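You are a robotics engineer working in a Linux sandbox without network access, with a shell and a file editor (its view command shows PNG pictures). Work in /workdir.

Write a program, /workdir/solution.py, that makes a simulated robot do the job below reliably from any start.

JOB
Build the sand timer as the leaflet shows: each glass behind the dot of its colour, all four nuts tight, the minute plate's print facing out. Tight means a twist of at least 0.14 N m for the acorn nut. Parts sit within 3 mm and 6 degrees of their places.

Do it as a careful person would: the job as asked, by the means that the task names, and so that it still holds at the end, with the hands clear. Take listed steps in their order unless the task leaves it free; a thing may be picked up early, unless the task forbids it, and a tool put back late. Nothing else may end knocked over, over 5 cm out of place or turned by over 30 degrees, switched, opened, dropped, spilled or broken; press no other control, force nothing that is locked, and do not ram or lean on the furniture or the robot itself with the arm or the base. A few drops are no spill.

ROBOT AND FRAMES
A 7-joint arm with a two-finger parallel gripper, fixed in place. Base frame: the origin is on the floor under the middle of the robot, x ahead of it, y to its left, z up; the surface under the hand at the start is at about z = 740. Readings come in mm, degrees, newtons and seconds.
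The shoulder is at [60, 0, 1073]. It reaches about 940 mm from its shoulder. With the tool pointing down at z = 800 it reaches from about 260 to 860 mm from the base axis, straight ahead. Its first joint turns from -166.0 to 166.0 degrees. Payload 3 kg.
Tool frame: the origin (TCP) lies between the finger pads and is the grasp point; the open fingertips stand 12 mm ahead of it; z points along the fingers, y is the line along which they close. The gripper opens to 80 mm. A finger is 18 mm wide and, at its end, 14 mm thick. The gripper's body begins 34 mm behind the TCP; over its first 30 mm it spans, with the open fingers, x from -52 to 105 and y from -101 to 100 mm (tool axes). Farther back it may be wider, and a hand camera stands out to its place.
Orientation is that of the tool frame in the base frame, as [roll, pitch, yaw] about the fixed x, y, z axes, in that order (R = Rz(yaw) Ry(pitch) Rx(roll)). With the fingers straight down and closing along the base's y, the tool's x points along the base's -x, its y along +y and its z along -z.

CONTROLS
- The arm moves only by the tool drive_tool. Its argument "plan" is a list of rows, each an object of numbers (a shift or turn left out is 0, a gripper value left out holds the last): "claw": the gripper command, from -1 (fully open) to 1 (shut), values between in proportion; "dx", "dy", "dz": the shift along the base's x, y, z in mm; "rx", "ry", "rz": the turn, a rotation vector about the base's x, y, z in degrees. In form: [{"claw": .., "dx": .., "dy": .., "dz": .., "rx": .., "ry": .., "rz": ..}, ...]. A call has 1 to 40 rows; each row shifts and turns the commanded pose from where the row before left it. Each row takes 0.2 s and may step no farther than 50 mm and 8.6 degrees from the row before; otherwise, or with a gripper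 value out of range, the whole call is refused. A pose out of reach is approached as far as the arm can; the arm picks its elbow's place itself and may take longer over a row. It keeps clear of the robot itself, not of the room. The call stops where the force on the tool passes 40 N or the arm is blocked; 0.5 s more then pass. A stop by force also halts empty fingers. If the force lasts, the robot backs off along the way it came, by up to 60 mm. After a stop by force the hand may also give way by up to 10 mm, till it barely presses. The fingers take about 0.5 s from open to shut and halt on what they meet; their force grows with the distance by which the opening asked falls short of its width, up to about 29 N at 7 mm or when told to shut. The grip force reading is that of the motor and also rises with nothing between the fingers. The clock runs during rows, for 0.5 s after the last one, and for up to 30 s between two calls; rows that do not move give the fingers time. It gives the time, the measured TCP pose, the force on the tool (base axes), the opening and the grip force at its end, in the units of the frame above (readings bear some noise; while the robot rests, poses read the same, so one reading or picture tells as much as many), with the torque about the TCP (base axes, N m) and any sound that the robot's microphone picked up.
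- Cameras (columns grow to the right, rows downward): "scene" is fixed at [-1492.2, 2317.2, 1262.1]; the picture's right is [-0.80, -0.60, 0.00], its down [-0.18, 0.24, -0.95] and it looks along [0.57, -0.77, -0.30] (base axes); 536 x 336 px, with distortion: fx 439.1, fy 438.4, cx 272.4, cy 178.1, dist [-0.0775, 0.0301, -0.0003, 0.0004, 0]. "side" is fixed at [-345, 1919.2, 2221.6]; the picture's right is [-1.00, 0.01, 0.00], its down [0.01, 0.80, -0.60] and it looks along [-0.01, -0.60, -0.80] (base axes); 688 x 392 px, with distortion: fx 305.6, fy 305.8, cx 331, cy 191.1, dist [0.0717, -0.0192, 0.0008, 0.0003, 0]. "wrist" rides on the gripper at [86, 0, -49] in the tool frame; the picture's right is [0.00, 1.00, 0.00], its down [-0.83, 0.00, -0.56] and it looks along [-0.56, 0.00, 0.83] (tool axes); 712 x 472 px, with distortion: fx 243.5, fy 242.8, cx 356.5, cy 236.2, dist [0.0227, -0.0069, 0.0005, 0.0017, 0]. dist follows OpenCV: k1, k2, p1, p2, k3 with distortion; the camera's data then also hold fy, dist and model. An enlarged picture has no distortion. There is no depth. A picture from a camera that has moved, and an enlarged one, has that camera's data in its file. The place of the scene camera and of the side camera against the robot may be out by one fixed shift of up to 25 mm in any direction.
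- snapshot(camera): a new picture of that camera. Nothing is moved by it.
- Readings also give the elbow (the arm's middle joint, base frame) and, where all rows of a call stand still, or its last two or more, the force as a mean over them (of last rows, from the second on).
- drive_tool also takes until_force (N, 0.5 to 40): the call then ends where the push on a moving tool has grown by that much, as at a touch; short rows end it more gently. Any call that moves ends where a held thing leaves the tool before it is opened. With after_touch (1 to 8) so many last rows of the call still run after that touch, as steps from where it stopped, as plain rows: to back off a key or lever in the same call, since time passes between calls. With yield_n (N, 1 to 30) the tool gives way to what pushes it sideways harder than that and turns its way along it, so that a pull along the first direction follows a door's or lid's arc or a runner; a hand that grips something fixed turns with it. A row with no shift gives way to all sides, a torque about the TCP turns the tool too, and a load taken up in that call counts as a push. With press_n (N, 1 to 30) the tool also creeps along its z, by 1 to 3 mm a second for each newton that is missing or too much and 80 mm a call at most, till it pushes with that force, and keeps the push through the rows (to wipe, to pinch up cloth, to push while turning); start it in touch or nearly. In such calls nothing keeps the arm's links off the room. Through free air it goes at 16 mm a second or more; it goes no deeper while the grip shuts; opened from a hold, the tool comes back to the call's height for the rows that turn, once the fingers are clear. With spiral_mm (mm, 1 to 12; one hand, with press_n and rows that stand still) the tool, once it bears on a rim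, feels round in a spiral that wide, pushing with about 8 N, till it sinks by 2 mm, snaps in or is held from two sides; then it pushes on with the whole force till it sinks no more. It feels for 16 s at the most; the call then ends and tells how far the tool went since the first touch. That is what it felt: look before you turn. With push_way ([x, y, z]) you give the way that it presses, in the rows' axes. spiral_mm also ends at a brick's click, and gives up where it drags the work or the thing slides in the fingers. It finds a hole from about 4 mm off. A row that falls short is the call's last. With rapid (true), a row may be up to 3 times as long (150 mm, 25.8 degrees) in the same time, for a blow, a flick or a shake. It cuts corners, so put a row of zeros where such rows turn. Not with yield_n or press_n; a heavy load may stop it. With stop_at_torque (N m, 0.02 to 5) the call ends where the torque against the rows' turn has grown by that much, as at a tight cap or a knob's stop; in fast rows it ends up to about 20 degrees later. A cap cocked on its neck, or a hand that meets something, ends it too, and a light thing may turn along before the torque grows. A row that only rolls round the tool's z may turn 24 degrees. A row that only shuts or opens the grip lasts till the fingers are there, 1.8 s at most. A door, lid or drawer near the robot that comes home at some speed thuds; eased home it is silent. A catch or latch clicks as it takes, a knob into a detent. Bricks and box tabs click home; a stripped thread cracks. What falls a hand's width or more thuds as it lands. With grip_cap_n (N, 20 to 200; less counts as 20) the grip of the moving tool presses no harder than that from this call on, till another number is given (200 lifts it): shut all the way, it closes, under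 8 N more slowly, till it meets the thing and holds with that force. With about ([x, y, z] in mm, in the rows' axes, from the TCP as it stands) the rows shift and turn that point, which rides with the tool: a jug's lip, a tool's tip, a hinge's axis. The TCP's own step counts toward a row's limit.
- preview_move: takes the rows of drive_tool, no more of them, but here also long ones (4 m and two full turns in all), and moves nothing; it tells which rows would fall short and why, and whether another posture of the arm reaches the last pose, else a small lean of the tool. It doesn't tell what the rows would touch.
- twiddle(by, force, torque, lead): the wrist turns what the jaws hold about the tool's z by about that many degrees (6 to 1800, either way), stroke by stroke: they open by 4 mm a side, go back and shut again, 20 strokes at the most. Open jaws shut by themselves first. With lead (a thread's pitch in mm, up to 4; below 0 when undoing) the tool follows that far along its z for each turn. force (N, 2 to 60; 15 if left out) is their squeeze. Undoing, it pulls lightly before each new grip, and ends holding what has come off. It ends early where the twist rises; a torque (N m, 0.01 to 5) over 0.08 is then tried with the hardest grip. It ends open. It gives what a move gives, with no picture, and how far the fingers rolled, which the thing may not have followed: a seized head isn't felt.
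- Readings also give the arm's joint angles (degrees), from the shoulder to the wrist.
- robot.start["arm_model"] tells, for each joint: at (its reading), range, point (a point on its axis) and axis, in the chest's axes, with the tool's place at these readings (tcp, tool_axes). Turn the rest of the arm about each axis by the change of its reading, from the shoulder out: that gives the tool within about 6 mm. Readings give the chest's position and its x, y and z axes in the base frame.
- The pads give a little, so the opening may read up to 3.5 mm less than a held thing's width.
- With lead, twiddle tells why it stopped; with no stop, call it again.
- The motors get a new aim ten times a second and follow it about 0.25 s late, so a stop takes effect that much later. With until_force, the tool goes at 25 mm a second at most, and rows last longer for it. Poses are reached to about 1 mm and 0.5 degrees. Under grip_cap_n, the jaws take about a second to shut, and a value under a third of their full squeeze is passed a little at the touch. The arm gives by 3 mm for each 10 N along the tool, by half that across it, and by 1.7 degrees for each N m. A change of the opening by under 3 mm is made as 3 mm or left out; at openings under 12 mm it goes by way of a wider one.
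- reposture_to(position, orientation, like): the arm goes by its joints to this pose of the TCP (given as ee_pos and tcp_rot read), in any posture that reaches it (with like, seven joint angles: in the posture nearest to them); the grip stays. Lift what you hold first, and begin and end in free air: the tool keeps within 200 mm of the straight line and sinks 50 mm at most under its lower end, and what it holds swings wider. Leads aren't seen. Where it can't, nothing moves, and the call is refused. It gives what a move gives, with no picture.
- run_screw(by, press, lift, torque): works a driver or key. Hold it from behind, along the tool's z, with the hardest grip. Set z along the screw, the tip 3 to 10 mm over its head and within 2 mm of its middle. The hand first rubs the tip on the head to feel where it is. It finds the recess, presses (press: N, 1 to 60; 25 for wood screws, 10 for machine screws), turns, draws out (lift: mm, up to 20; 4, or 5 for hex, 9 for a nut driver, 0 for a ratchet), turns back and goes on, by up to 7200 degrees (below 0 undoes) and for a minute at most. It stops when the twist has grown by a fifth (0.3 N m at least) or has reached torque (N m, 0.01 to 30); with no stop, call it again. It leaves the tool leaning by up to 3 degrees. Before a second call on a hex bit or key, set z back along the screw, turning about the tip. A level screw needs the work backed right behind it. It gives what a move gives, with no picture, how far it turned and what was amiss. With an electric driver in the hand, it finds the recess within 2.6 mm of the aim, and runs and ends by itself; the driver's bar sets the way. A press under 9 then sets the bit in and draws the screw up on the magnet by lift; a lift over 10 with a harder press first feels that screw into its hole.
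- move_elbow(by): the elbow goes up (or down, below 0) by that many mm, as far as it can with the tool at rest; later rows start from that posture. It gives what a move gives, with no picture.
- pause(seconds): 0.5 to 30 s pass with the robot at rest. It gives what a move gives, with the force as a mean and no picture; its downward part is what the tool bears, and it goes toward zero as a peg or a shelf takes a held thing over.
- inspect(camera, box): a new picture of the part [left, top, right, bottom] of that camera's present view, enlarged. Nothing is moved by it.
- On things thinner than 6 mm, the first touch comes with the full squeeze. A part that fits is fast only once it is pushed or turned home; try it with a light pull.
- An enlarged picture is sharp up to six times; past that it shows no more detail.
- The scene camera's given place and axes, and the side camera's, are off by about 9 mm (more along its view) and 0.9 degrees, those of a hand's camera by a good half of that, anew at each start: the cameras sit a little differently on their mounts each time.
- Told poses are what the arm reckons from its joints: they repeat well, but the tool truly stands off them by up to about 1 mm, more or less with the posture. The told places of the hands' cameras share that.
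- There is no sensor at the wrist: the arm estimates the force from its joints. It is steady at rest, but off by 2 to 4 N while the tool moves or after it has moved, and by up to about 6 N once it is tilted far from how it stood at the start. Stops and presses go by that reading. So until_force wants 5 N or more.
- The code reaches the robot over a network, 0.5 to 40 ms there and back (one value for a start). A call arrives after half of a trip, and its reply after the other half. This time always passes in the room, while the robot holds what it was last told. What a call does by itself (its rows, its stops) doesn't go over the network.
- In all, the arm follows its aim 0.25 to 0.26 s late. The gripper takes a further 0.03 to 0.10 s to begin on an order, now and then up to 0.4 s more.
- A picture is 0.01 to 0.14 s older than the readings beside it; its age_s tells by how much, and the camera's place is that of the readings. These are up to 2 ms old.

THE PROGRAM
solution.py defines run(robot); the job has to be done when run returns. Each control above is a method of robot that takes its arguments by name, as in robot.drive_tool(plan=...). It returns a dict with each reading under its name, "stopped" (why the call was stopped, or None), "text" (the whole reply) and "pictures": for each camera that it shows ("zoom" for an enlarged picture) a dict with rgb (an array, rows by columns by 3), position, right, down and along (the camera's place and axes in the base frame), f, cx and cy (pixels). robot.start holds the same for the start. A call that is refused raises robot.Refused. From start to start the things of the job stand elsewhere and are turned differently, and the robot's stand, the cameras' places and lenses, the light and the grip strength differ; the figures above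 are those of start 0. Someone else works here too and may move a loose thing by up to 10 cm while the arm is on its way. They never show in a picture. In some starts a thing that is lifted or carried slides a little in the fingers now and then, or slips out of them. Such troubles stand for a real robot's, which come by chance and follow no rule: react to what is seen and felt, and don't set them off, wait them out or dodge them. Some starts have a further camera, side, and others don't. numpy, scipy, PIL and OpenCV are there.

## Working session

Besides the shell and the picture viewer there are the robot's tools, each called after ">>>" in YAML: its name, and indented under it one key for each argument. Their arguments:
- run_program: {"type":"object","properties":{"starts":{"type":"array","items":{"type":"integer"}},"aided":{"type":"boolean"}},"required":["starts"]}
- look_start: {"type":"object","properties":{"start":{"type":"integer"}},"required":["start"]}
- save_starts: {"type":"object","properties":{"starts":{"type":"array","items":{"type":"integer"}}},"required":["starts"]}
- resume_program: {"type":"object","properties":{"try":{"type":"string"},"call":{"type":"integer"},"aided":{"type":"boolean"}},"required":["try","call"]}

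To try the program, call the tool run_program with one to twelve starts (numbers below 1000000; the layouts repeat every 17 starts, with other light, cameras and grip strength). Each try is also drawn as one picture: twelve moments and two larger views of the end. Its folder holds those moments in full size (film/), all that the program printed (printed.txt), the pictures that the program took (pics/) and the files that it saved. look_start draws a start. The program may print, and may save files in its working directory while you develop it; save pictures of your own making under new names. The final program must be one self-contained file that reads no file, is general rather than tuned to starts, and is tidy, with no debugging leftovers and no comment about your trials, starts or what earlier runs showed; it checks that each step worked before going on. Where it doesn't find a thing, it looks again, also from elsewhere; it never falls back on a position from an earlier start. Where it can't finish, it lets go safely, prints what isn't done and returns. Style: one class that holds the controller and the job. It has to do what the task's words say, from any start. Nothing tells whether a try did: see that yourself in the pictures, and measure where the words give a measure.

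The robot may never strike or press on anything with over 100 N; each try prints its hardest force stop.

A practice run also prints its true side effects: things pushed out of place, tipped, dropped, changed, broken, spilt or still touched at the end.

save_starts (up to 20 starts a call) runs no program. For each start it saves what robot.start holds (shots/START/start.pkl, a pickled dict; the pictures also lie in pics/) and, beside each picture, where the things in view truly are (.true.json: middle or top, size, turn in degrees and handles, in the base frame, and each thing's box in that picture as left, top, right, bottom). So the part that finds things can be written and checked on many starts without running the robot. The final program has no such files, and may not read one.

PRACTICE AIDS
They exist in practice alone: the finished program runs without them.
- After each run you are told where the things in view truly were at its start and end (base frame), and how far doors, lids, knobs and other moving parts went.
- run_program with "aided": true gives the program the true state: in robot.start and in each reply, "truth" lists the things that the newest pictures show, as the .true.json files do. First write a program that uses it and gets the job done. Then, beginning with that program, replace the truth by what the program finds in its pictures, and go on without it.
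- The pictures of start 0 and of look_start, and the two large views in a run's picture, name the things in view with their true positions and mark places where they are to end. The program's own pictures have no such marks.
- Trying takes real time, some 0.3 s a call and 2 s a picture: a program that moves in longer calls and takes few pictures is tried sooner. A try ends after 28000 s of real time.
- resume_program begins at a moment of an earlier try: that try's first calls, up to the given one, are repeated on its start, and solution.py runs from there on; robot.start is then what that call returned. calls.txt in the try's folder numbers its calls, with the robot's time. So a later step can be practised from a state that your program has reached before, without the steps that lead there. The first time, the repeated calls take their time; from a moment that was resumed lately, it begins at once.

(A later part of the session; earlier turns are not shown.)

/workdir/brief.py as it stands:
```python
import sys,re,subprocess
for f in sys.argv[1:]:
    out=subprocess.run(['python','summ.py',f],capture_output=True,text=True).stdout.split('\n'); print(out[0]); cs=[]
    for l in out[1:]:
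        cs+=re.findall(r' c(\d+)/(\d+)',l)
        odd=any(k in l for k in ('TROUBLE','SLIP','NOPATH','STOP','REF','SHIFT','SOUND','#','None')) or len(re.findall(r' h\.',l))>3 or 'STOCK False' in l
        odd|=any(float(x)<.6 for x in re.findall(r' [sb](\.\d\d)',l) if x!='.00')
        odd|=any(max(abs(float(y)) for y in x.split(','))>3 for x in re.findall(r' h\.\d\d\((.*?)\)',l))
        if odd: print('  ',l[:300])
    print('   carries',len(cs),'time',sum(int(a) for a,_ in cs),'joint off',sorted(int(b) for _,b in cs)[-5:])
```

>>> run_program:
  starts: [187,188,189,190,191,192,193,194,195,196,197,203]

```text
start 187: the program ran to its end; ended at 1761 s after 875 calls; force stops 0; side effects: none; picture: runs/032_start187/film.png
truly, at the start (base frame, mm): timer base middle [591.0, -55.0, 808.0], turned 169.0 degrees; cork seat middle [575.0, 134.0, 750.0], turned 59.0 degrees; blue sand glass middle [705.0, 300.0, 793.0], turned 90.0 degrees; steel cap middle [424.0, 133.0, 753.0], turned -48.0 degrees; cork seat middle [870.0, 317.0, 750.0], turned 102.0 degrees; yellow sand glass middle [660.0, 74.0, 787.0], turned 147.0 degrees; steel cap middle [518.0, 261.0, 753.0], turned -25.0 degrees; cork seat middle [791.0, 323.0, 750.0], turned 147.0 degrees; red sand glass middle [705.0, 370.0, 793.0], turned 90.0 degrees; spindle middle [752.0, -257.0, 796.0], turned 86.0 degrees; spindle middle [748.0, -317.0, 796.0], turned 86.0 degrees; spindle middle [744.0, -376.0, 796.0], turned 86.0 degrees; spindle middle [740.0, -436.0, 796.0], turned 86.0 degrees; timer top middle [470.0, -298.0, 746.0], turned 94.0 degrees; minute plate middle [750.0, 11.0, 761.0], turned -104.0 degrees; acorn nut middle [594.0, -179.0, 750.0], turned 113.0 degrees
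truly, at the end (base frame, mm): timer base middle [574.0, -82.0, 808.0], turned 169.0 degrees; cork seat middle [526.0, -85.0, 764.0], turned -42.0 degrees; blue sand glass middle [616.0, -102.0, 807.0], turned 12.0 degrees; steel cap middle [527.0, -84.0, 856.0], turned -108.0 degrees; cork seat middle [571.0, -93.0, 764.0], turned 137.0 degrees; yellow sand glass middle [571.0, -94.0, 807.0], turned 126.0 degrees; steel cap middle [616.0, -102.0, 856.0], turned -86.0 degrees; cork seat middle [616.0, -102.0, 764.0], turned 155.0 degrees; red sand glass middle [526.0, -84.0, 807.0], turned 17.0 degrees; steel cap middle [571.0, -93.0, 856.0], turned -72.0 degrees; spindle middle [488.0, -106.0, 810.0], turned 114.0 degrees; spindle middle [655.0, -81.0, 810.0], turned 107.0 degrees; spindle middle [498.0, -51.0, 810.0], turned 160.0 degrees; spindle middle [644.0, -136.0, 810.0], turned 64.0 degrees; timer top middle [572.0, -93.0, 864.0], turned -11.0 degrees; minute plate middle [582.0, -38.0, 770.0], turned 169.0 degrees
Trouble: the seat has slipped out of the fingers
Trouble: the spindle has slipped out of the fingers
Trouble: the nut has slipped out of the fingers
The sand timer is built.
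done 19/19 sim 1761 real 4751 cpu 221

start 188: the program ran to its end; ended at 1369 s after 629 calls; force stops 0; side effects: none; picture: runs/032_start188/film.png
truly, at the start (base frame, mm): timer base middle [646.0, 38.0, 808.0], turned -99.0 degrees; cork seat middle [446.0, 65.0, 750.0], turned -165.0 degrees; blue sand glass middle [686.0, 285.0, 793.0], turned 75.0 degrees; steel cap middle [534.0, 192.0, 753.0], turned -13.0 degrees; cork seat middle [458.0, 446.0, 750.0], turned 51.0 degrees; yellow sand glass middle [668.0, 217.0, 793.0], turned 75.0 degrees; steel cap middle [698.0, 462.0, 753.0], turned -86.0 degrees; cork seat middle [500.0, 258.0, 750.0], turned -62.0 degrees; red sand glass middle [705.0, 353.0, 793.0], turned 75.0 degrees; steel cap middle [826.0, 343.0, 753.0], turned -173.0 degrees; spindle middle [747.0, -236.0, 796.0], turned 87.0 degrees; spindle middle [744.0, -296.0, 796.0], turned 87.0 degrees; spindle middle [740.0, -356.0, 796.0], turned 87.0 degrees; spindle middle [737.0, -416.0, 796.0], turned 87.0 degrees; timer top middle [650.0, -353.0, 764.0], turned 90.0 degrees; minute plate middle [763.0, 72.0, 761.0], turned -86.0 degrees
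truly, at the end (base frame, mm): timer base middle [647.0, 36.0, 808.0], turned -101.0 degrees; cork seat middle [668.0, 78.0, 764.0], turned 3.0 degrees; blue sand glass middle [668.0, 78.0, 807.0], turned 73.0 degrees; steel cap middle [659.0, 33.0, 856.0], turned -46.0 degrees; cork seat middle [659.0, 33.0, 764.0], turned 25.0 degrees; yellow sand glass middle [659.0, 33.0, 807.0], turned 73.0 degrees; steel cap middle [669.0, 78.0, 856.0], turned -108.0 degrees; cork seat middle [650.0, -11.0, 764.0], turned -74.0 degrees; red sand glass middle [650.0, -11.0, 807.0], turned 76.0 degrees; steel cap middle [651.0, -11.0, 856.0], turned 55.0 degrees; spindle middle [647.0, 118.0, 810.0], turned 136.0 degrees; spindle middle [616.0, -39.0, 810.0], turned 111.0 degrees; spindle middle [702.0, 106.0, 810.0], turned 120.0 degrees; spindle middle [671.0, -50.0, 810.0], turned 163.0 degrees; timer top middle [659.0, 33.0, 864.0], turned 79.0 degrees; minute plate middle [603.0, 44.0, 770.0], turned -101.0 degrees
The sand timer is built.
done 19/19 sim 1369 real 4148 cpu 93

start 189: the program ran to its end; ended at 545 s after 485 calls; force stops 0; side effects: none; picture: runs/032_start189/film.png
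truly, at the start (base frame, mm): timer base middle [656.0, 33.0, 808.0], turned 73.0 degrees; cork seat middle [516.0, 79.0, 750.0], turned 98.0 degrees; blue sand glass middle [687.0, 297.0, 793.0], turned 86.0 degrees; steel cap middle [821.0, 290.0, 753.0], turned 11.0 degrees; cork seat middle [537.0, 353.0, 750.0], turned -41.0 degrees; yellow sand glass middle [681.0, 227.0, 793.0], turned 86.0 degrees; steel cap middle [439.0, 318.0, 753.0], turned -148.0 degrees; cork seat middle [417.0, 94.0, 750.0], turned 4.0 degrees; red sand glass middle [775.0, 475.0, 787.0], turned 25.0 degrees; steel cap middle [818.0, 406.0, 753.0], turned -161.0 degrees; spindle middle [781.0, -175.0, 796.0], turned 79.0 degrees; spindle middle [770.0, -234.0, 796.0], turned 79.0 degrees; spindle middle [758.0, -293.0, 796.0], turned 79.0 degrees; spindle middle [746.0, -352.0, 796.0], turned 79.0 degrees; timer top middle [473.0, -163.0, 746.0], turned 79.0 degrees; minute plate middle [780.0, 50.0, 761.0], turned -90.0 degrees
truly, at the end (base frame, mm): timer base middle [656.0, 33.0, 808.0], turned 73.0 degrees; cork seat middle [659.0, 80.0, 764.0], turned -79.0 degrees; blue sand glass middle [631.0, -7.0, 807.0], turned 78.0 degrees; steel cap middle [645.0, 37.0, 856.0], turned 54.0 degrees; cork seat middle [631.0, -7.0, 764.0], turned -59.0 degrees; yellow sand glass middle [645.0, 36.0, 807.0], turned 88.0 degrees; steel cap middle [659.0, 80.0, 856.0], turned -175.0 degrees; cork seat middle [645.0, 36.0, 764.0], turned 16.0 degrees; red sand glass middle [659.0, 80.0, 807.0], turned 88.0 degrees; spindle middle [781.0, -175.0, 796.0], turned 79.0 degrees; spindle middle [770.0, -234.0, 796.0], turned 79.0 degrees; spindle middle [758.0, -293.0, 796.0], turned 79.0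 degrees; spindle middle [746.0, -352.0, 796.0], turned 79.0 degrees; timer top middle [473.0, -163.0, 746.0], turned 79.0 degrees; minute plate middle [780.0, 50.0, 761.0], turned -90.0 degrees; acorn nut middle [577.0, -155.0, 754.0], turned 102.0 degrees
Trouble: the cap is not where it was
Trouble: there is no way to fit a cap
Trouble: there is no way to fit a cap
Trouble: there is no way to fit a cap
Trouble: there is no way to fit a cap
Trouble: there is no way to fit a cap
Trouble: there is no way to fit a cap
Not done: cap, spindle, spindle, spindle, spindle, top, nut, nut, nut, nut, plate.
done 8/19 sim 545 real 1814 cpu 154

start 190: the program ran to its end; ended at 1495 s after 699 calls; force stops 1, the hardest at 40 N; side effects: none; picture: runs/032_start190/film.png
truly, at the start (base frame, mm): timer base middle [519.0, 35.0, 808.0], turned -15.0 degrees; cork seat middle [634.0, 387.0, 750.0], turned 111.0 degrees; blue sand glass middle [752.0, 327.0, 793.0], turned 88.0 degrees; steel cap middle [567.0, 282.0, 753.0], turned 61.0 degrees; cork seat middle [442.0, 184.0, 750.0], turned 61.0 degrees; yellow sand glass middle [750.0, 257.0, 793.0], turned 88.0 degrees; steel cap middle [507.0, 404.0, 753.0], turned 117.0 degrees; cork seat middle [512.0, 263.0, 750.0], turned 122.0 degrees; red sand glass middle [754.0, 397.0, 793.0], turned 88.0 degrees; steel cap middle [628.0, 194.0, 753.0], turned -142.0 degrees; spindle middle [791.0, -101.0, 796.0], turned 90.0 degrees; spindle middle [791.0, -161.0, 796.0], turned 90.0 degrees; spindle middle [790.0, -221.0, 796.0], turned 90.0 degrees; spindle middle [790.0, -281.0, 796.0], turned 90.0 degrees; timer top middle [713.0, -191.0, 764.0], turned -90.0 degrees; minute plate middle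 [759.0, 82.0, 761.0], turned -103.0 degrees
truly, at the end (base frame, mm): timer base middle [507.0, 33.0, 808.0], turned -19.0 degrees; cork seat middle [555.0, 30.0, 764.0], turned 151.0 degrees; blue sand glass middle [468.0, 60.0, 807.0], turned 9.0 degrees; steel cap middle [555.0, 29.0, 856.0], turned -17.0 degrees; cork seat middle [468.0, 59.0, 764.0], turned -15.0 degrees; yellow sand glass middle [511.0, 45.0, 807.0], turned 39.0 degrees; steel cap middle [512.0, 45.0, 856.0], turned 56.0 degrees; cork seat middle [511.0, 45.0, 764.0], turned 33.0 degrees; red sand glass middle [554.0, 30.0, 807.0], turned 9.0 degrees; steel cap middle [468.0, 60.0, 856.0], turned 149.0 degrees; spindle middle [445.0, 97.0, 810.0], turned 129.0 degrees; spindle middle [596.0, 44.0, 810.0], turned 111.0 degrees; spindle middle [427.0, 44.0, 810.0], turned 111.0 degrees; spindle middle [578.0, -8.0, 810.0], turned 152.0 degrees; timer top middle [512.0, 45.0, 864.0], turned 161.0 degrees; minute plate middle [492.0, -9.0, 770.0], turned -19.0 degrees
Trouble: the nut has slipped out of the fingers
The sand timer is built.
done 19/19 sim 1495 real 4211 cpu 106

start 191: the program ran to its end; ended at 1517 s after 719 calls; force stops 0; side effects: none; picture: runs/032_start191/film.png
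truly, at the start (base frame, mm): timer base middle [596.0, 95.0, 808.0], turned -90.0 degrees; cork seat middle [580.0, 275.0, 750.0], turned -3.0 degrees; blue sand glass middle [725.0, 271.0, 793.0], turned 99.0 degrees; steel cap middle [689.0, 461.0, 753.0], turned -18.0 degrees; cork seat middle [598.0, 514.0, 750.0], turned -179.0 degrees; yellow sand glass middle [735.0, 201.0, 793.0], turned 99.0 degrees; steel cap middle [610.0, 330.0, 753.0], turned -23.0 degrees; cork seat middle [471.0, 112.0, 750.0], turned -6.0 degrees; red sand glass middle [830.0, 437.0, 787.0], turned -12.0 degrees; steel cap middle [402.0, 216.0, 753.0], turned 45.0 degrees; spindle middle [758.0, -162.0, 796.0], turned 80.0 degrees; spindle middle [748.0, -221.0, 796.0], turned 80.0 degrees; spindle middle [738.0, -280.0, 796.0], turned 80.0 degrees; spindle middle [728.0, -339.0, 796.0], turned 80.0 degrees; timer top middle [639.0, -255.0, 764.0], turned 96.0 degrees; minute plate middle [742.0, 38.0, 761.0], turned -67.0 degrees
truly, at the end (base frame, mm): timer base middle [592.0, 96.0, 808.0], turned -90.0 degrees; cork seat middle [604.0, 50.0, 764.0], turned -7.0 degrees; blue sand glass middle [605.0, 143.0, 807.0], turned 109.0 degrees; steel cap middle [604.0, 96.0, 856.0], turned -48.0 degrees; cork seat middle [605.0, 142.0, 764.0], turned 133.0 degrees; yellow sand glass middle [605.0, 96.0, 807.0], turned 88.0 degrees; steel cap middle [604.0, 51.0, 856.0], turned -34.0 degrees; cork seat middle [604.0, 96.0, 764.0], turned 23.0 degrees; red sand glass middle [604.0, 51.0, 807.0], turned -127.0 degrees; steel cap middle [605.0, 142.0, 856.0], turned 35.0 degrees; spindle middle [576.0, 17.0, 810.0], turned 99.0 degrees; spindle middle [632.0, 16.0, 810.0], turned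 140.0 degrees; spindle middle [577.0, 176.0, 810.0], turned 150.0 degrees; spindle middle [632.0, 176.0, 810.0], turned 121.0 degrees; timer top middle [604.0, 97.0, 864.0], turned -90.0 degrees; minute plate middle [547.0, 97.0, 770.0], turned -90.0 degrees
Trouble: the seat is not where it was
Trouble: the fingers missed the nut
The sand timer is built.
done 19/19 sim 1517 real 4408 cpu 120

start 192: the program ran to its end; ended at 1820 s after 1009 calls; force stops 0; side effects: none; picture: runs/032_start192/film.png
truly, at the start (base frame, mm): timer base middle [587.0, 99.0, 808.0], turned 159.0 degrees; cork seat middle [728.0, 553.0, 750.0], turned 177.0 degrees; blue sand glass middle [634.0, 455.0, 793.0], turned 80.0 degrees; steel cap middle [526.0, 394.0, 753.0], turned -176.0 degrees; cork seat middle [751.0, 294.0, 750.0], turned -4.0 degrees; yellow sand glass middle [673.0, 234.0, 787.0], turned 53.0 degrees; steel cap middle [581.0, 278.0, 753.0], turned 100.0 degrees; cork seat middle [775.0, 468.0, 750.0], turned -93.0 degrees; red sand glass middle [646.0, 524.0, 793.0], turned 80.0 degrees; steel cap middle [477.0, 333.0, 753.0], turned 60.0 degrees; spindle middle [804.0, -136.0, 796.0], turned 94.0 degrees; spindle middle [809.0, -196.0, 796.0], turned 94.0 degrees; spindle middle [813.0, -256.0, 796.0], turned 94.0 degrees; spindle middle [818.0, -316.0, 796.0], turned 94.0 degrees; timer top middle [467.0, -255.0, 746.0], turned -76.0 degrees; minute plate middle [760.0, 120.0, 761.0], turned -85.0 degrees
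truly, at the end (base frame, mm): timer base middle [579.0, 95.0, 808.0], turned 160.0 degrees; cork seat middle [618.0, 69.0, 764.0], turned 177.0 degrees; blue sand glass middle [618.0, 69.0, 807.0], turned -9.0 degrees; steel cap middle [618.0, 69.0, 856.0], turned 95.0 degrees; cork seat middle [575.0, 84.0, 764.0], turned -23.0 degrees; yellow sand glass middle [575.0, 84.0, 807.0], turned 4.0 degrees; steel cap middle [532.0, 100.0, 856.0], turned 46.0 degrees; cork seat middle [532.0, 99.0, 764.0], turned 50.0 degrees; red sand glass middle [532.0, 100.0, 807.0], turned -20.0 degrees; steel cap middle [575.0, 83.0, 856.0], turned 11.0 degrees; spindle middle [659.0, 84.0, 810.0], turned 121.0 degrees; spindle middle [509.0, 138.0, 810.0], turned 146.0 degrees; spindle middle [490.0, 84.0, 810.0], turned 113.0 degrees; spindle middle [640.0, 31.0, 810.0], turned 164.0 degrees; timer top middle [575.0, 85.0, 864.0], turned -20.0 degrees; minute plate middle [594.0, 138.0, 770.0], turned 160.0 degrees
Trouble: the cap is not where it was
Trouble: the spindle does not go in
Trouble: the spindle has slipped out of the fingers
Trouble: the spindle has slipped out of the fingers
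Trouble: the nut has slipped out of the fingers
The sand timer is built.
done 19/19 sim 1820 real 4936 cpu 195

start 193: the program ran to its end; ended at 1641 s after 800 calls; force stops 0; side effects: none; picture: runs/032_start193/film.png
truly, at the start (base frame, mm): timer base middle [656.0, 7.0, 808.0], turned 104.0 degrees; cork seat middle [758.0, 175.0, 750.0], turned 138.0 degrees; blue sand glass middle [654.0, 347.0, 793.0], turned 94.0 degrees; steel cap middle [659.0, 195.0, 753.0], turned 18.0 degrees; cork seat middle [522.0, 325.0, 750.0], turned 24.0 degrees; yellow sand glass middle [659.0, 277.0, 793.0], turned 94.0 degrees; steel cap middle [422.0, 252.0, 753.0], turned 0.0 degrees; cork seat middle [536.0, 176.0, 750.0], turned 161.0 degrees; red sand glass middle [746.0, 412.0, 787.0], turned -155.0 degrees; steel cap middle [495.0, 101.0, 753.0], turned 103.0 degrees; spindle middle [754.0, -180.0, 796.0], turned 97.0 degrees; spindle middle [761.0, -239.0, 796.0], turned 97.0 degrees; spindle middle [768.0, -299.0, 796.0], turned 97.0 degrees; spindle middle [775.0, -358.0, 796.0], turned 97.0 degrees; timer top middle [687.0, -278.0, 764.0], turned -83.0 degrees; minute plate middle [780.0, 50.0, 761.0], turned -90.0 degrees
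truly, at the end (base frame, mm): timer base middle [655.0, 9.0, 808.0], turned 106.0 degrees; cork seat middle [631.0, 50.0, 764.0], turned 45.0 degrees; blue sand glass middle [657.0, -38.0, 807.0], turned 111.0 degrees; steel cap middle [657.0, -37.0, 856.0], turned -36.0 degrees; cork seat middle [657.0, -38.0, 764.0], turned 31.0 degrees; yellow sand glass middle [644.0, 6.0, 807.0], turned 90.0 degrees; steel cap middle [643.0, 6.0, 856.0], turned -22.0 degrees; cork seat middle [643.0, 6.0, 764.0], turned -163.0 degrees; red sand glass middle [631.0, 50.0, 807.0], turned -135.0 degrees; steel cap middle [631.0, 50.0, 856.0], turned 149.0 degrees; spindle middle [648.0, 91.0, 810.0], turned 127.0 degrees; spindle middle [692.0, -63.0, 810.0], turned 78.0 degrees; spindle middle [639.0, -78.0, 810.0], turned 110.0 degrees; spindle middle [594.0, 75.0, 810.0], turned 66.0 degrees; timer top middle [643.0, 6.0, 864.0], turned -74.0 degrees; minute plate middle [698.0, 22.0, 770.0], turned 107.0 degrees
Trouble: the seat is not where it was
Trouble: there is no way to fit a nut
The sand timer is built.
done 19/19 sim 1641 real 4621 cpu 173

start 194: the program ran to its end; ended at 1583 s after 685 calls; force stops 0; side effects: none; picture: runs/032_start194/film.png
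truly, at the start (base frame, mm): timer base middle [620.0, 135.0, 808.0], turned 94.0 degrees; cork seat middle [546.0, 363.0, 750.0], turned -5.0 degrees; blue sand glass middle [838.0, 410.0, 793.0], turned 111.0 degrees; steel cap middle [671.0, 534.0, 753.0], turned 166.0 degrees; cork seat middle [491.0, 128.0, 750.0], turned 143.0 degrees; yellow sand glass middle [764.0, 262.0, 787.0], turned -94.0 degrees; steel cap middle [709.0, 438.0, 753.0], turned -161.0 degrees; cork seat middle [562.0, 437.0, 750.0], turned 103.0 degrees; red sand glass middle [813.0, 476.0, 793.0], turned 111.0 degrees; steel cap middle [621.0, 287.0, 753.0], turned -91.0 degrees; spindle middle [807.0, -106.0, 796.0], turned 89.0 degrees; spindle middle [806.0, -166.0, 796.0], turned 89.0 degrees; spindle middle [804.0, -226.0, 796.0], turned 89.0 degrees; spindle middle [803.0, -286.0, 796.0], turned 89.0 degrees; timer top middle [713.0, -189.0, 764.0], turned 84.0 degrees; minute plate middle [805.0, 148.0, 761.0], turned -91.0 degrees
truly, at the end (base frame, mm): timer base middle [619.0, 135.0, 808.0], turned 94.0 degrees; cork seat middle [607.0, 135.0, 764.0], turned 11.0 degrees; blue sand glass middle [610.0, 89.0, 807.0], turned 0.0 degrees; steel cap middle [604.0, 180.0, 856.0], turned -161.0 degrees; cork seat middle [604.0, 180.0, 764.0], turned -33.0 degrees; yellow sand glass middle [607.0, 135.0, 807.0], turned -110.0 degrees; steel cap middle [607.0, 135.0, 856.0], turned 173.0 degrees; cork seat middle [610.0, 89.0, 764.0], turned 107.0 degrees; red sand glass middle [604.0, 180.0, 807.0], turned 173.0 degrees; steel cap middle [610.0, 89.0, 856.0], turned -97.0 degrees; spindle middle [585.0, 52.0, 810.0], turned 102.0 degrees; spindle middle [629.0, 216.0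, 810.0], turned 124.0 degrees; spindle middle [640.0, 56.0, 810.0], turned 152.0 degrees; spindle middle [574.0, 213.0, 810.0], turned 163.0 degrees; timer top middle [607.0, 135.0, 864.0], turned 94.0 degrees; minute plate middle [664.0, 138.0, 770.0], turned 94.0 degrees
The sand timer is built.
done 19/19 sim 1582 real 4495 cpu 102

start 195: the program ran to its end; ended at 1688 s after 1067 calls; force stops 0; side effects: none; picture: runs/032_start195/film.png
truly, at the start (base frame, mm): timer base middle [605.0, 2.0, 808.0], turned -81.0 degrees; cork seat middle [613.0, 169.0, 750.0], turned 146.0 degrees; blue sand glass middle [783.0, 324.0, 793.0], turned 89.0 degrees; steel cap middle [496.0, 342.0, 753.0], turned -21.0 degrees; cork seat middle [759.0, 51.0, 750.0], turned -26.0 degrees; yellow sand glass middle [783.0, 254.0, 793.0], turned 89.0 degrees; steel cap middle [399.0, 317.0, 753.0], turned 25.0 degrees; cork seat middle [452.0, -68.0, 750.0], turned 112.0 degrees; red sand glass middle [600.0, 486.0, 787.0], turned -178.0 degrees; steel cap middle [710.0, 162.0, 753.0], turned -126.0 degrees; spindle middle [719.0, -222.0, 796.0], turned 108.0 degrees; spindle middle [737.0, -279.0, 796.0], turned 108.0 degrees; spindle middle [756.0, -336.0, 796.0], turned 108.0 degrees; spindle middle [775.0, -393.0, 796.0], turned 108.0 degrees; timer top middle [702.0, -418.0, 760.0], turned -72.0 degrees; minute plate middle [747.0, -60.0, 761.0], turned -86.0 degrees
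truly, at the end (base frame, mm): timer base middle [602.0, 2.0, 808.0], turned -81.0 degrees; cork seat middle [607.0, 49.0, 764.0], turned 26.0 degrees; blue sand glass middle [607.0, 49.0, 807.0], turned 130.0 degrees; steel cap middle [607.0, 49.0, 856.0], turned -23.0 degrees; cork seat middle [621.0, -42.0, 764.0], turned 51.0 degrees; yellow sand glass middle [614.0, 4.0, 807.0], turned 91.0 degrees; steel cap middle [614.0, 4.0, 856.0], turned -7.0 degrees; cork seat middle [614.0, 4.0, 764.0], turned 171.0 degrees; red sand glass middle [621.0, -41.0, 807.0], turned -179.0 degrees; steel cap middle [621.0, -42.0, 856.0], turned -138.0 degrees; spindle middle [630.0, 87.0, 810.0], turned 120.0 degrees; spindle middle [598.0, -80.0, 810.0], turned 127.0 degrees; spindle middle [574.0, 78.0, 810.0], turned -173.0 degrees; spindle middle [653.0, -71.0, 810.0], turned 97.0 degrees; timer top middle [614.0, 3.0, 864.0], turned -81.0 degrees; minute plate middle [747.0, -60.0, 761.0], turned -86.0 degrees
Trouble: the nut has slipped out of the fingers
Trouble: no plate was found
Trouble: no plate was found
Trouble: no plate was found
Trouble: no plate was found
Trouble: no plate was found
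Trouble: no plate was found
Trouble: no plate was found
Not done: plate.
done 18/19 sim 1688 real 4814 cpu 155

start 196: the program ran to its end; ended at 1454 s after 732 calls; force stops 0; side effects: none; picture: runs/032_start196/film.png
truly, at the start (base frame, mm): timer base middle [656.0, -17.0, 808.0], turned -95.0 degrees; cork seat middle [603.0, 155.0, 750.0], turned -39.0 degrees; blue sand glass middle [731.0, 256.0, 793.0], turned 125.0 degrees; steel cap middle [440.0, 118.0, 753.0], turned 158.0 degrees; cork seat middle [519.0, 230.0, 750.0], turned -120.0 degrees; yellow sand glass middle [771.0, 198.0, 793.0], turned 125.0 degrees; steel cap middle [504.0, 129.0, 753.0], turned 45.0 degrees; cork seat middle [523.0, -19.0, 750.0], turned -31.0 degrees; red sand glass middle [691.0, 313.0, 793.0], turned 125.0 degrees; steel cap middle [479.0, 282.0, 753.0], turned -9.0 degrees; spindle middle [751.0, -224.0, 796.0], turned 95.0 degrees; spindle middle [756.0, -284.0, 796.0], turned 95.0 degrees; spindle middle [761.0, -344.0, 796.0], turned 95.0 degrees; spindle middle [766.0, -403.0, 796.0], turned 95.0 degrees; timer top middle [681.0, -320.0, 764.0], turned -85.0 degrees; minute plate middle [764.0, -69.0, 761.0], turned -97.0 degrees
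truly, at the end (base frame, mm): timer base middle [655.0, -16.0, 808.0], turned -94.0 degrees; cork seat middle [667.0, -16.0, 764.0], turned -13.0 degrees; blue sand glass middle [669.0, 29.0, 807.0], turned 131.0 degrees; steel cap middle [664.0, -62.0, 856.0], turned 165.0 degrees; cork seat middle [670.0, 30.0, 764.0], turned 71.0 degrees; yellow sand glass middle [667.0, -16.0, 807.0], turned 111.0 degrees; steel cap middle [670.0, 29.0, 856.0], turned 51.0 degrees; cork seat middle [664.0, -62.0, 764.0], turned -5.0 degrees; red sand glass middle [663.0, -62.0, 807.0], turned 131.0 degrees; steel cap middle [667.0, -17.0, 856.0], turned -42.0 degrees; spindle middle [700.0, 61.0, 810.0], turned 111.0 degrees; spindle middle [634.0, -94.0, 810.0], turned 109.0 degrees; spindle middle [644.0, 65.0, 810.0], turned 160.0 degrees; spindle middle [690.0, -98.0, 810.0], turned 71.0 degrees; timer top middle [667.0, -17.0, 864.0], turned -94.0 degrees; minute plate middle [610.0, -12.0, 770.0], turned -94.0 degrees
Trouble: the nut has slipped out of the fingers
The sand timer is built.
done 19/19 sim 1454 real 4213 cpu 110

start 197: the program ran to its end; ended at 1495 s after 678 calls; force stops 0; side effects: none; picture: runs/032_start197/film.png
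truly, at the start (base frame, mm): timer base middle [648.0, -29.0, 808.0], turned -86.0 degrees; cork seat middle [742.0, 196.0, 750.0], turned -117.0 degrees; blue sand glass middle [670.0, 300.0, 793.0], turned 91.0 degrees; steel cap middle [679.0, 135.0, 753.0], turned -62.0 degrees; cork seat middle [452.0, 240.0, 750.0], turned -81.0 degrees; yellow sand glass middle [671.0, 230.0, 793.0], turned 91.0 degrees; steel cap middle [579.0, 274.0, 753.0], turned 143.0 degrees; cork seat middle [545.0, 403.0, 750.0], turned -3.0 degrees; red sand glass middle [810.0, 334.0, 787.0], turned -115.0 degrees; steel cap middle [511.0, -50.0, 753.0], turned 22.0 degrees; spindle middle [774.0, -231.0, 796.0], turned 81.0 degrees; spindle middle [764.0, -291.0, 796.0], turned 81.0 degrees; spindle middle [755.0, -350.0, 796.0], turned 81.0 degrees; spindle middle [745.0, -409.0, 796.0], turned 81.0 degrees; timer top middle [465.0, -372.0, 746.0], turned -77.0 degrees; minute plate middle [757.0, 43.0, 761.0], turned -85.0 degrees
truly, at the end (base frame, mm): timer base middle [642.0, -27.0, 808.0], turned -86.0 degrees; cork seat middle [651.0, 20.0, 764.0], turned 148.0 degrees; blue sand glass middle [651.0, 20.0, 807.0], turned 105.0 degrees; steel cap middle [658.0, -71.0, 856.0], turned -68.0 degrees; cork seat middle [655.0, -26.0, 764.0], turned -69.0 degrees; yellow sand glass middle [655.0, -26.0, 807.0], turned 65.0 degrees; steel cap middle [651.0, 20.0, 856.0], turned 148.0 degrees; cork seat middle [658.0, -71.0, 764.0], turned 0.0 degrees; red sand glass middle [658.0, -72.0, 807.0], turned 139.0 degrees; steel cap middle [655.0, -26.0, 856.0], turned 36.0 degrees; spindle middle [676.0, 56.0, 810.0], turned 105.0 degrees; spindle middle [632.0, -107.0,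 810.0], turned 95.0 degrees; spindle middle [620.0, 51.0, 810.0], turned 156.0 degrees; spindle middle [688.0, -103.0, 810.0], turned 55.0 degrees; timer top middle [654.0, -26.0, 864.0], turned 94.0 degrees; minute plate middle [598.0, -30.0, 770.0], turned -86.0 degrees
The sand timer is built.
done 19/19 sim 1495 real 4356 cpu 102

start 203: the program ran to its end; ended at 1657 s after 788 calls; force stops 2, the hardest at 40 N; side effects: none; picture: runs/032_start203/film.png
truly, at the start (base frame, mm): timer base middle [448.0, 133.0, 808.0], turned -57.0 degrees; cork seat middle [656.0, 41.0, 750.0], turned -90.0 degrees; blue sand glass middle [696.0, 292.0, 793.0], turned 86.0 degrees; steel cap middle [551.0, 364.0, 753.0], turned -142.0 degrees; cork seat middle [855.0, 368.0, 750.0], turned 84.0 degrees; yellow sand glass middle [692.0, 222.0, 793.0], turned 86.0 degrees; steel cap middle [599.0, 45.0, 753.0], turned 110.0 degrees; cork seat middle [682.0, 479.0, 750.0], turned -125.0 degrees; red sand glass middle [701.0, 362.0, 793.0], turned 86.0 degrees; steel cap middle [528.0, 448.0, 753.0], turned -6.0 degrees; spindle middle [759.0, -201.0, 796.0], turned 97.0 degrees; spindle middle [767.0, -260.0, 796.0], turned 97.0 degrees; spindle middle [774.0, -320.0, 796.0], turned 97.0 degrees; spindle middle [781.0, -379.0, 796.0], turned 97.0 degrees; timer top middle [649.0, -51.0, 746.0], turned 176.0 degrees; minute plate middle [787.0, 7.0, 761.0], turned -86.0 degrees
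truly, at the end (base frame, mm): timer base middle [474.0, 132.0, 808.0], turned -58.0 degrees; cork seat middle [484.0, 138.0, 764.0], turned -17.0 degrees; blue sand glass middle [460.0, 178.0, 807.0], turned 118.0 degrees; steel cap middle [460.0, 178.0, 856.0], turned -120.0 degrees; cork seat middle [460.0, 178.0, 764.0], turned -144.0 degrees; yellow sand glass middle [484.0, 138.0, 807.0], turned 109.0 degrees; steel cap middle [508.0, 99.0, 856.0], turned 23.0 degrees; cork seat middle [508.0, 99.0, 764.0], turned -142.0 degrees; red sand glass middle [508.0, 99.0, 807.0], turned 128.0 degrees; steel cap middle [484.0, 138.0, 856.0], turned -25.0 degrees; spindle middle [503.0, 56.0, 810.0], turned 122.0 degrees; spindle middle [465.0, 221.0, 810.0], turned 145.0 degrees; spindle middle [550.0, 85.0, 810.0], turned 96.0 degrees; spindle middle [418.0, 191.0, 810.0], turned -140.0 degrees; timer top middle [484.0, 138.0, 864.0], turned -58.0 degrees; minute plate middle [436.0, 107.0, 770.0], turned -58.0 degrees
Trouble: the top is not where it was
The sand timer is built.
done 19/19 sim 1657 real 4604 cpu 159
```

```bash
cd /workdir; ls; ls runs | tail -20; wc -l src/*; python brief.py runs/032_* 2>&1 | head -150
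```

```text
__pycache__
brief.py
ck.py
dev.py
devwrap.py
ed.py
exp10.py
exp11.py
exp12.py
exp13.py
exp14.py
exp15.py
exp16.py
exp17.py
exp18.py
exp19.py
exp8.py
exp9.py
exp_common.py
lib0.py
m2.py
m3.py
m4.py
m5.py
m6.py
m7.py
m8.py
meas.py
mk.sh
mont.py
pics
runs
shots
solution.py
src
src_v1
src_v2
src_v3
src_v4
src_v5
start0
summ.py
sv.py
sv2.py
t1.py
t10.py
t11.py
t12.py
t13.py
t14.py
t15.py
t16.py
t17.py
t18.py
t19.py
t2.py
t20.py
t21.py
t22.py
t23.py
t24.py
t25.py
t26.py
t27.py
t28.py
t29.py
t3.py
t30.py
t31.py
t32.py
t33.py
t34.py
t35.py
t4.py
t5.py
t6.py
t7.py
t8.py
t9.py
v
030_start162
030_start164
031_start137
031_start139
031_start157
031_start162
031_start163
031_start164
032_start187
032_start188
032_start189
032_start190
032_start191
032_start192
032_start193
032_start194
032_start195
032_start196
032_start197
032_start203
   13 src/a_head.py
   68 src/b_geom.py
  162 src/c_shapes.py
  169 src/d_vision.py
   30 src/e_hand.py
  438 src/f_scene.py
   68 src/g_arm.py
  262 src/h_plan.py
  714 src/i_job.py
 1924 total
== runs/032_start187
   110 seat t30 0. m-18 s.95 s.99 g28.3 |DOWN h.94(-0.2,0.4,-0.4,0.1) SLIP[487.4, -209.4, 845.1]
   122 TROUBLE the seat has slipped out of the fingers g0.0 b.95
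   177 seat_ t50 0. m-6 s.47 s.99 g28.7 |DOWN h.00(0.2,0.4,-0.1,0.4) c5/56 F-4.8
   338 cap t0 0. m-1 s.91 s.97 g25.9 |IN c4/14 b.90 h.94(0.4,0.3,3.9,0.0) b.92 h.98(-0.1,-0.3,0.3,0.1) F-6. b.91 check 0.99 [0.3 0.5 0.7]
   440 spindle t0 0. m-4 s.83 s.85 g16.4 SLIP[745.0, -375.4, 886.0]
   449 TROUBLE the spindle has slipped out of the fingers g0.0 b.96
   679 SHIFT TIMER [ 0. 30.] b.87 g49.3 b.89
   690 nut_ t25 0. m-7 s.83 s.90 g24.5 SLIP[677.6, -178.0, 776.5]
   699 TROUBLE the nut has slipped out of the fingers g0.0 b.87
   754 nut_ t50 0. m-8 s.92 s.91 g21.3 |DOWN h.92(-0.0,-0.1,-0.2,-0.2) NOPATH c10/26 F-4.6
   808 SHIFT TIMER [-15. -26.] b.91 g49.3 b.89
   819 SHIFT TIMER [  0. -30.] b.92 g49.3 b.89
   carries 25 time 144 joint off [26, 27, 27, 56, 103]
== runs/032_start188
   carries 21 time 114 joint off [11, 13, 15, 20, 33]
== runs/032_start189
   262 TROUBLE the cap is not where it was g0.0 b.96
   300 TROUBLE there is no way to fit a cap g0.0 b.94
   337 TROUBLE there is no way to fit a cap g0.0 b.95
   374 TROUBLE there is no way to fit a cap g0.0 b.95
   411 TROUBLE there is no way to fit a cap g0.0 b.96
   448 TROUBLE there is no way to fit a cap g0.0 b.96
   485 TROUBLE there is no way to fit a cap
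   carries 8 time 54 joint off [11, 12, 15, 19, 23]
== runs/032_start190
   552 nut_ t-25  0. m-3 s.93 s.96 g21.1 |DOWN h.98(-0.6,0.5,-0.3,-0.0) SLIP[530.3, -313.6, 814.5]
   564 TROUBLE the nut has slipped out of the fingers g0.0 b.92
   carries 22 time 117 joint off [19, 25, 26, 60, 123]
== runs/032_start191
   91 TROUBLE the seat is not where it was g0.0 b.95
   575 nut t0 0. m-2 s.50 s.35 g24.8
   584 TROUBLE the fingers missed the nut g0.0 b.93
   carries 21 time 109 joint off [25, 27, 28, 36, 58]
== runs/032_start192
   258 TROUBLE the cap is not where it was g0.0 b.95
   394 spindle t-10  0. m-2 s.85 s.77 g16.3 |IN c6/14 b.94 h.79(0.2,-0.0,-0.7,0.0) b.94 h.83(0.7,-0.1,2.5,3.2) F-74.3 F-87.1 b.94 h.80(0.3,-0.1,-0.3,0.0) F-74.8 F-87.7 b.82 h.81(0.3,-0.2,-0.0,-0.0) F-74.2 F-86.2 b.95 h.78(-0.0,-0.6,-0.4,-0.0) F-81.3 F-92.3 F-92.2 b.94 h.77(-0.7,0.5,0.3,0.0) F-78.9 F-88
   501 TROUBLE the spindle does not go in |DOWN h.80(-0.8,-0.6,0.4,-0.0) c6/18 g0.0 b.96
   598 spindle t-10  0. m-6 s.91 s.86 g16.8 SLIP[819.0, -317.2, 884.8]
   607 TROUBLE the spindle has slipped out of the fingers g0.0 b.97
   645 spindle t-10  0. m-6 s.86 s.83 g16.3 |IN SLIP[788.3, -254.5, 901.3]
   656 TROUBLE the spindle has slipped out of the fingers g0.0 b.98
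   746 nut t0 0. m-2 s.95 s.96 g21.4 |IN SLIP[590.9, -157.5, 803.8]
   756 TROUBLE the nut has slipped out of the fingers g0.0 b.86
   carries 24 time 136 joint off [21, 22, 22, 23, 43]
== runs/032_start193
   91 TROUBLE the seat is not where it was g0.0 b.97
   425 top t-0 0. m-8 b.00 s.93 s.93 g49.5 |IN c5/8 h.95(-0.3,0.4,6.2,-0.1) h.95(0.1,0.1,-0.2,0.0) F-13.3 F-13.3 F-13.2 F-5.2 b.83 check 0.84 [ 0.  -0.1 -0.2]
   526 nut_ t-25  0. m-7 s.94 s.94 g24.9 |DOWN h.34(-10.8,0.5,-13.8,24.1) c7/127 F-4.4 g0.0 b.90
   580 nut_ t-25  0. m-8 s.97 s.86 g20.7 |DOWN h.56(-3.5,-0.3,7.4,-20.0) c6/71
   666 TROUBLE there is no way to fit a nut g0.0 b.88
   carries 24 time 123 joint off [16, 30, 41, 71, 127]
== runs/032_start194
   186 glass t30 0. m-13 s.95 s.96 g18.6 |IN c17/38 b.98 h.93(4.8,0.6,2.1,3.4) b.90 h.93(-0.2,-0.0,0.2,0.0) F-6. b.90 check 0.92 [ 0.3 -0.1  0.9]
   387 top t-0  0.1 m-7 b.00 s.94 s.96 g49.4 |IN c5/2 h.96(0.3,0.1,3.9,-0.0) h.97(-0.5,-0.4,-0.0,-0.0) F-13. F-8.8 F-4.7 b.84 check 0.85 [-0.1 -0.  -0. ]
   carries 24 time 156 joint off [23, 23, 23, 38, 48]
== runs/032_start195
   447 nut t0 0. m-2 s.94 s.98 g21.0 |IN SLIP[542.9, -240.1, 804.9]
   458 TROUBLE the nut has slipped out of the fingers g0.0 b.87
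   496 STOCK False base [616.3   3.2 739.7] -81.2 corr [ 1.5  0.1  6.1 -0.2 -0.2  0.1] leaflet True
   526 STOCK False base [616.3   3.2 739.7] -81.2 corr [ 1.5  0.1  6.1 -0.2 -0.2  0.1] leaflet True
   613 nut_ t50 0. m-10 s.78 s.76 g21.6 |DOWN h.95(0.4,-0.2,-0.5,4.1) c7/120 F-4.5
   665 TROUBLE no plate was found g0.0 b.93
   702 STOCK False base [613.5   3.3 739.5] -81.3 corr [ 1.5  0.1  6.1 -0.2 -0.2  0.1] leaflet True
   732 STOCK False base [613.5   3.3 739.5] -81.3 corr [ 1.5  0.1  6.1 -0.2 -0.2  0.1] leaflet True
   732 TROUBLE no plate was found g0.0 b.91
   769 STOCK False base [613.4   3.1 739.6] -81.4 corr [ 1.5  0.1  6.1 -0.2 -0.2  0.1] leaflet True
   799 STOCK False base [613.4   3.1 739.6] -81.4 corr [ 1.5  0.1  6.1 -0.2 -0.2  0.1] leaflet True
   799 TROUBLE no plate was found g0.0 b.95
   836 STOCK False base [613.6   3.2 739.5] -81.3 corr [ 1.5  0.1  6.1 -0.2 -0.2  0.1] leaflet True
   866 STOCK False base [613.6   3.2 739.5] -81.3 corr [ 1.5  0.1  6.1 -0.2 -0.2  0.1] leaflet True
   866 TROUBLE no plate was found g0.0 b.91
   903 STOCK False base [613.4   3.3 739.7] -81.3 corr [ 1.5  0.1  6.1 -0.2 -0.2  0.1] leaflet True
   933 STOCK False base [613.4   3.3 739.7] -81.3 corr [ 1.5  0.1  6.1 -0.2 -0.2  0.1] leaflet True
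   933 TROUBLE no plate was found g0.0 b.93
   970 STOCK False base [613.8   3.3 739.4] -81.2 corr [ 1.5  0.1  6.1 -0.2 -0.2  0.1] leaflet True
   1000 STOCK False base [613.8   3.3 739.4] -81.2 corr [ 1.5  0.1  6.1 -0.2 -0.2  0.1] leaflet True
   1000 TROUBLE no plate was found g0.0 b.94
   1037 STOCK False base [613.7   3.1 739.6] -81.3 corr [ 1.5  0.1  6.1 -0.2 -0.2  0.1] leaflet True
   1067 STOCK False base [613.7   3.1 739.6] -81.3 corr [ 1.5  0.1  6.1 -0.2 -0.2  0.1] leaflet True
   1067 TROUBLE no plate was found
   carries 20 time 110 joint off [21, 28, 32, 41, 120]
== runs/032_start196
   531 nut_ t-25  0. m-3 s.87 s.88 g21.3 |DOWN h.98(-0.5,0.1,0.7,-0.2) SLIP[379.3, 206.3, 810.0]
   543 TROUBLE the nut has slipped out of the fingers g0.0 b.85
   581 nut_ t50 0. m-10 s.68 s.70 g21.4 |DOWN h.92(0.1,-0.0,-1.0,7.0) c2/5 F-3.3 g0.0 b.82
   635 nut_ t50 0. m-10 s.70 s.71 g21.4 |DOWN h.93(-0.2,-0.1,0.2,4.7) c6/14 F-3.7
   carries 22 time 105 joint off [13, 13, 14, 17, 19]
== runs/032_start197
   185 glass t-10  0. m-6 s.95 s.90 g18.9 |IN c6/23 b.97 h.82(1.4,0.5,4.5,-0.0) b.99 h.77(-0.1,-0.1,0.0,0.0) F-5.7 b.99 check 0.79 [0.7 0.2 1.1]
   carries 23 time 126 joint off [23, 26, 33, 42, 43]
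== runs/032_start203
   419 top t 0.1 -0.5 m-1 b.00 s.00 s.05
   428 TROUBLE the top is not where it was g0.0 b.98
   643 nut t0 0. m-2 s.95 s.95 g20.9 |IN NOPATH c8/0 b.93 h.96(-0.6,0.3,-0.5,-0.1) r.85[0.1,0.,,0.,] h.97(0.1,-0.1,0.0,-0.1) F-5.5 T889.9 check 0.96 [0.2 0.3 4.9] T887.1 check 0.94 [-0.5  1.1  2.4] T885.6! check 0.95 [ 0.2 -0.5  0.3] T884.6! check 0.96 [-0.4 -0.3  0.5] b.90 check 0.96 [ 0.2  0.6 -0.1]
   732 SHIFT TIMER [30.  0.] b.96 g49.6 b.93
   carries 25 time 162 joint off [30, 42, 88, 92, 112]
```

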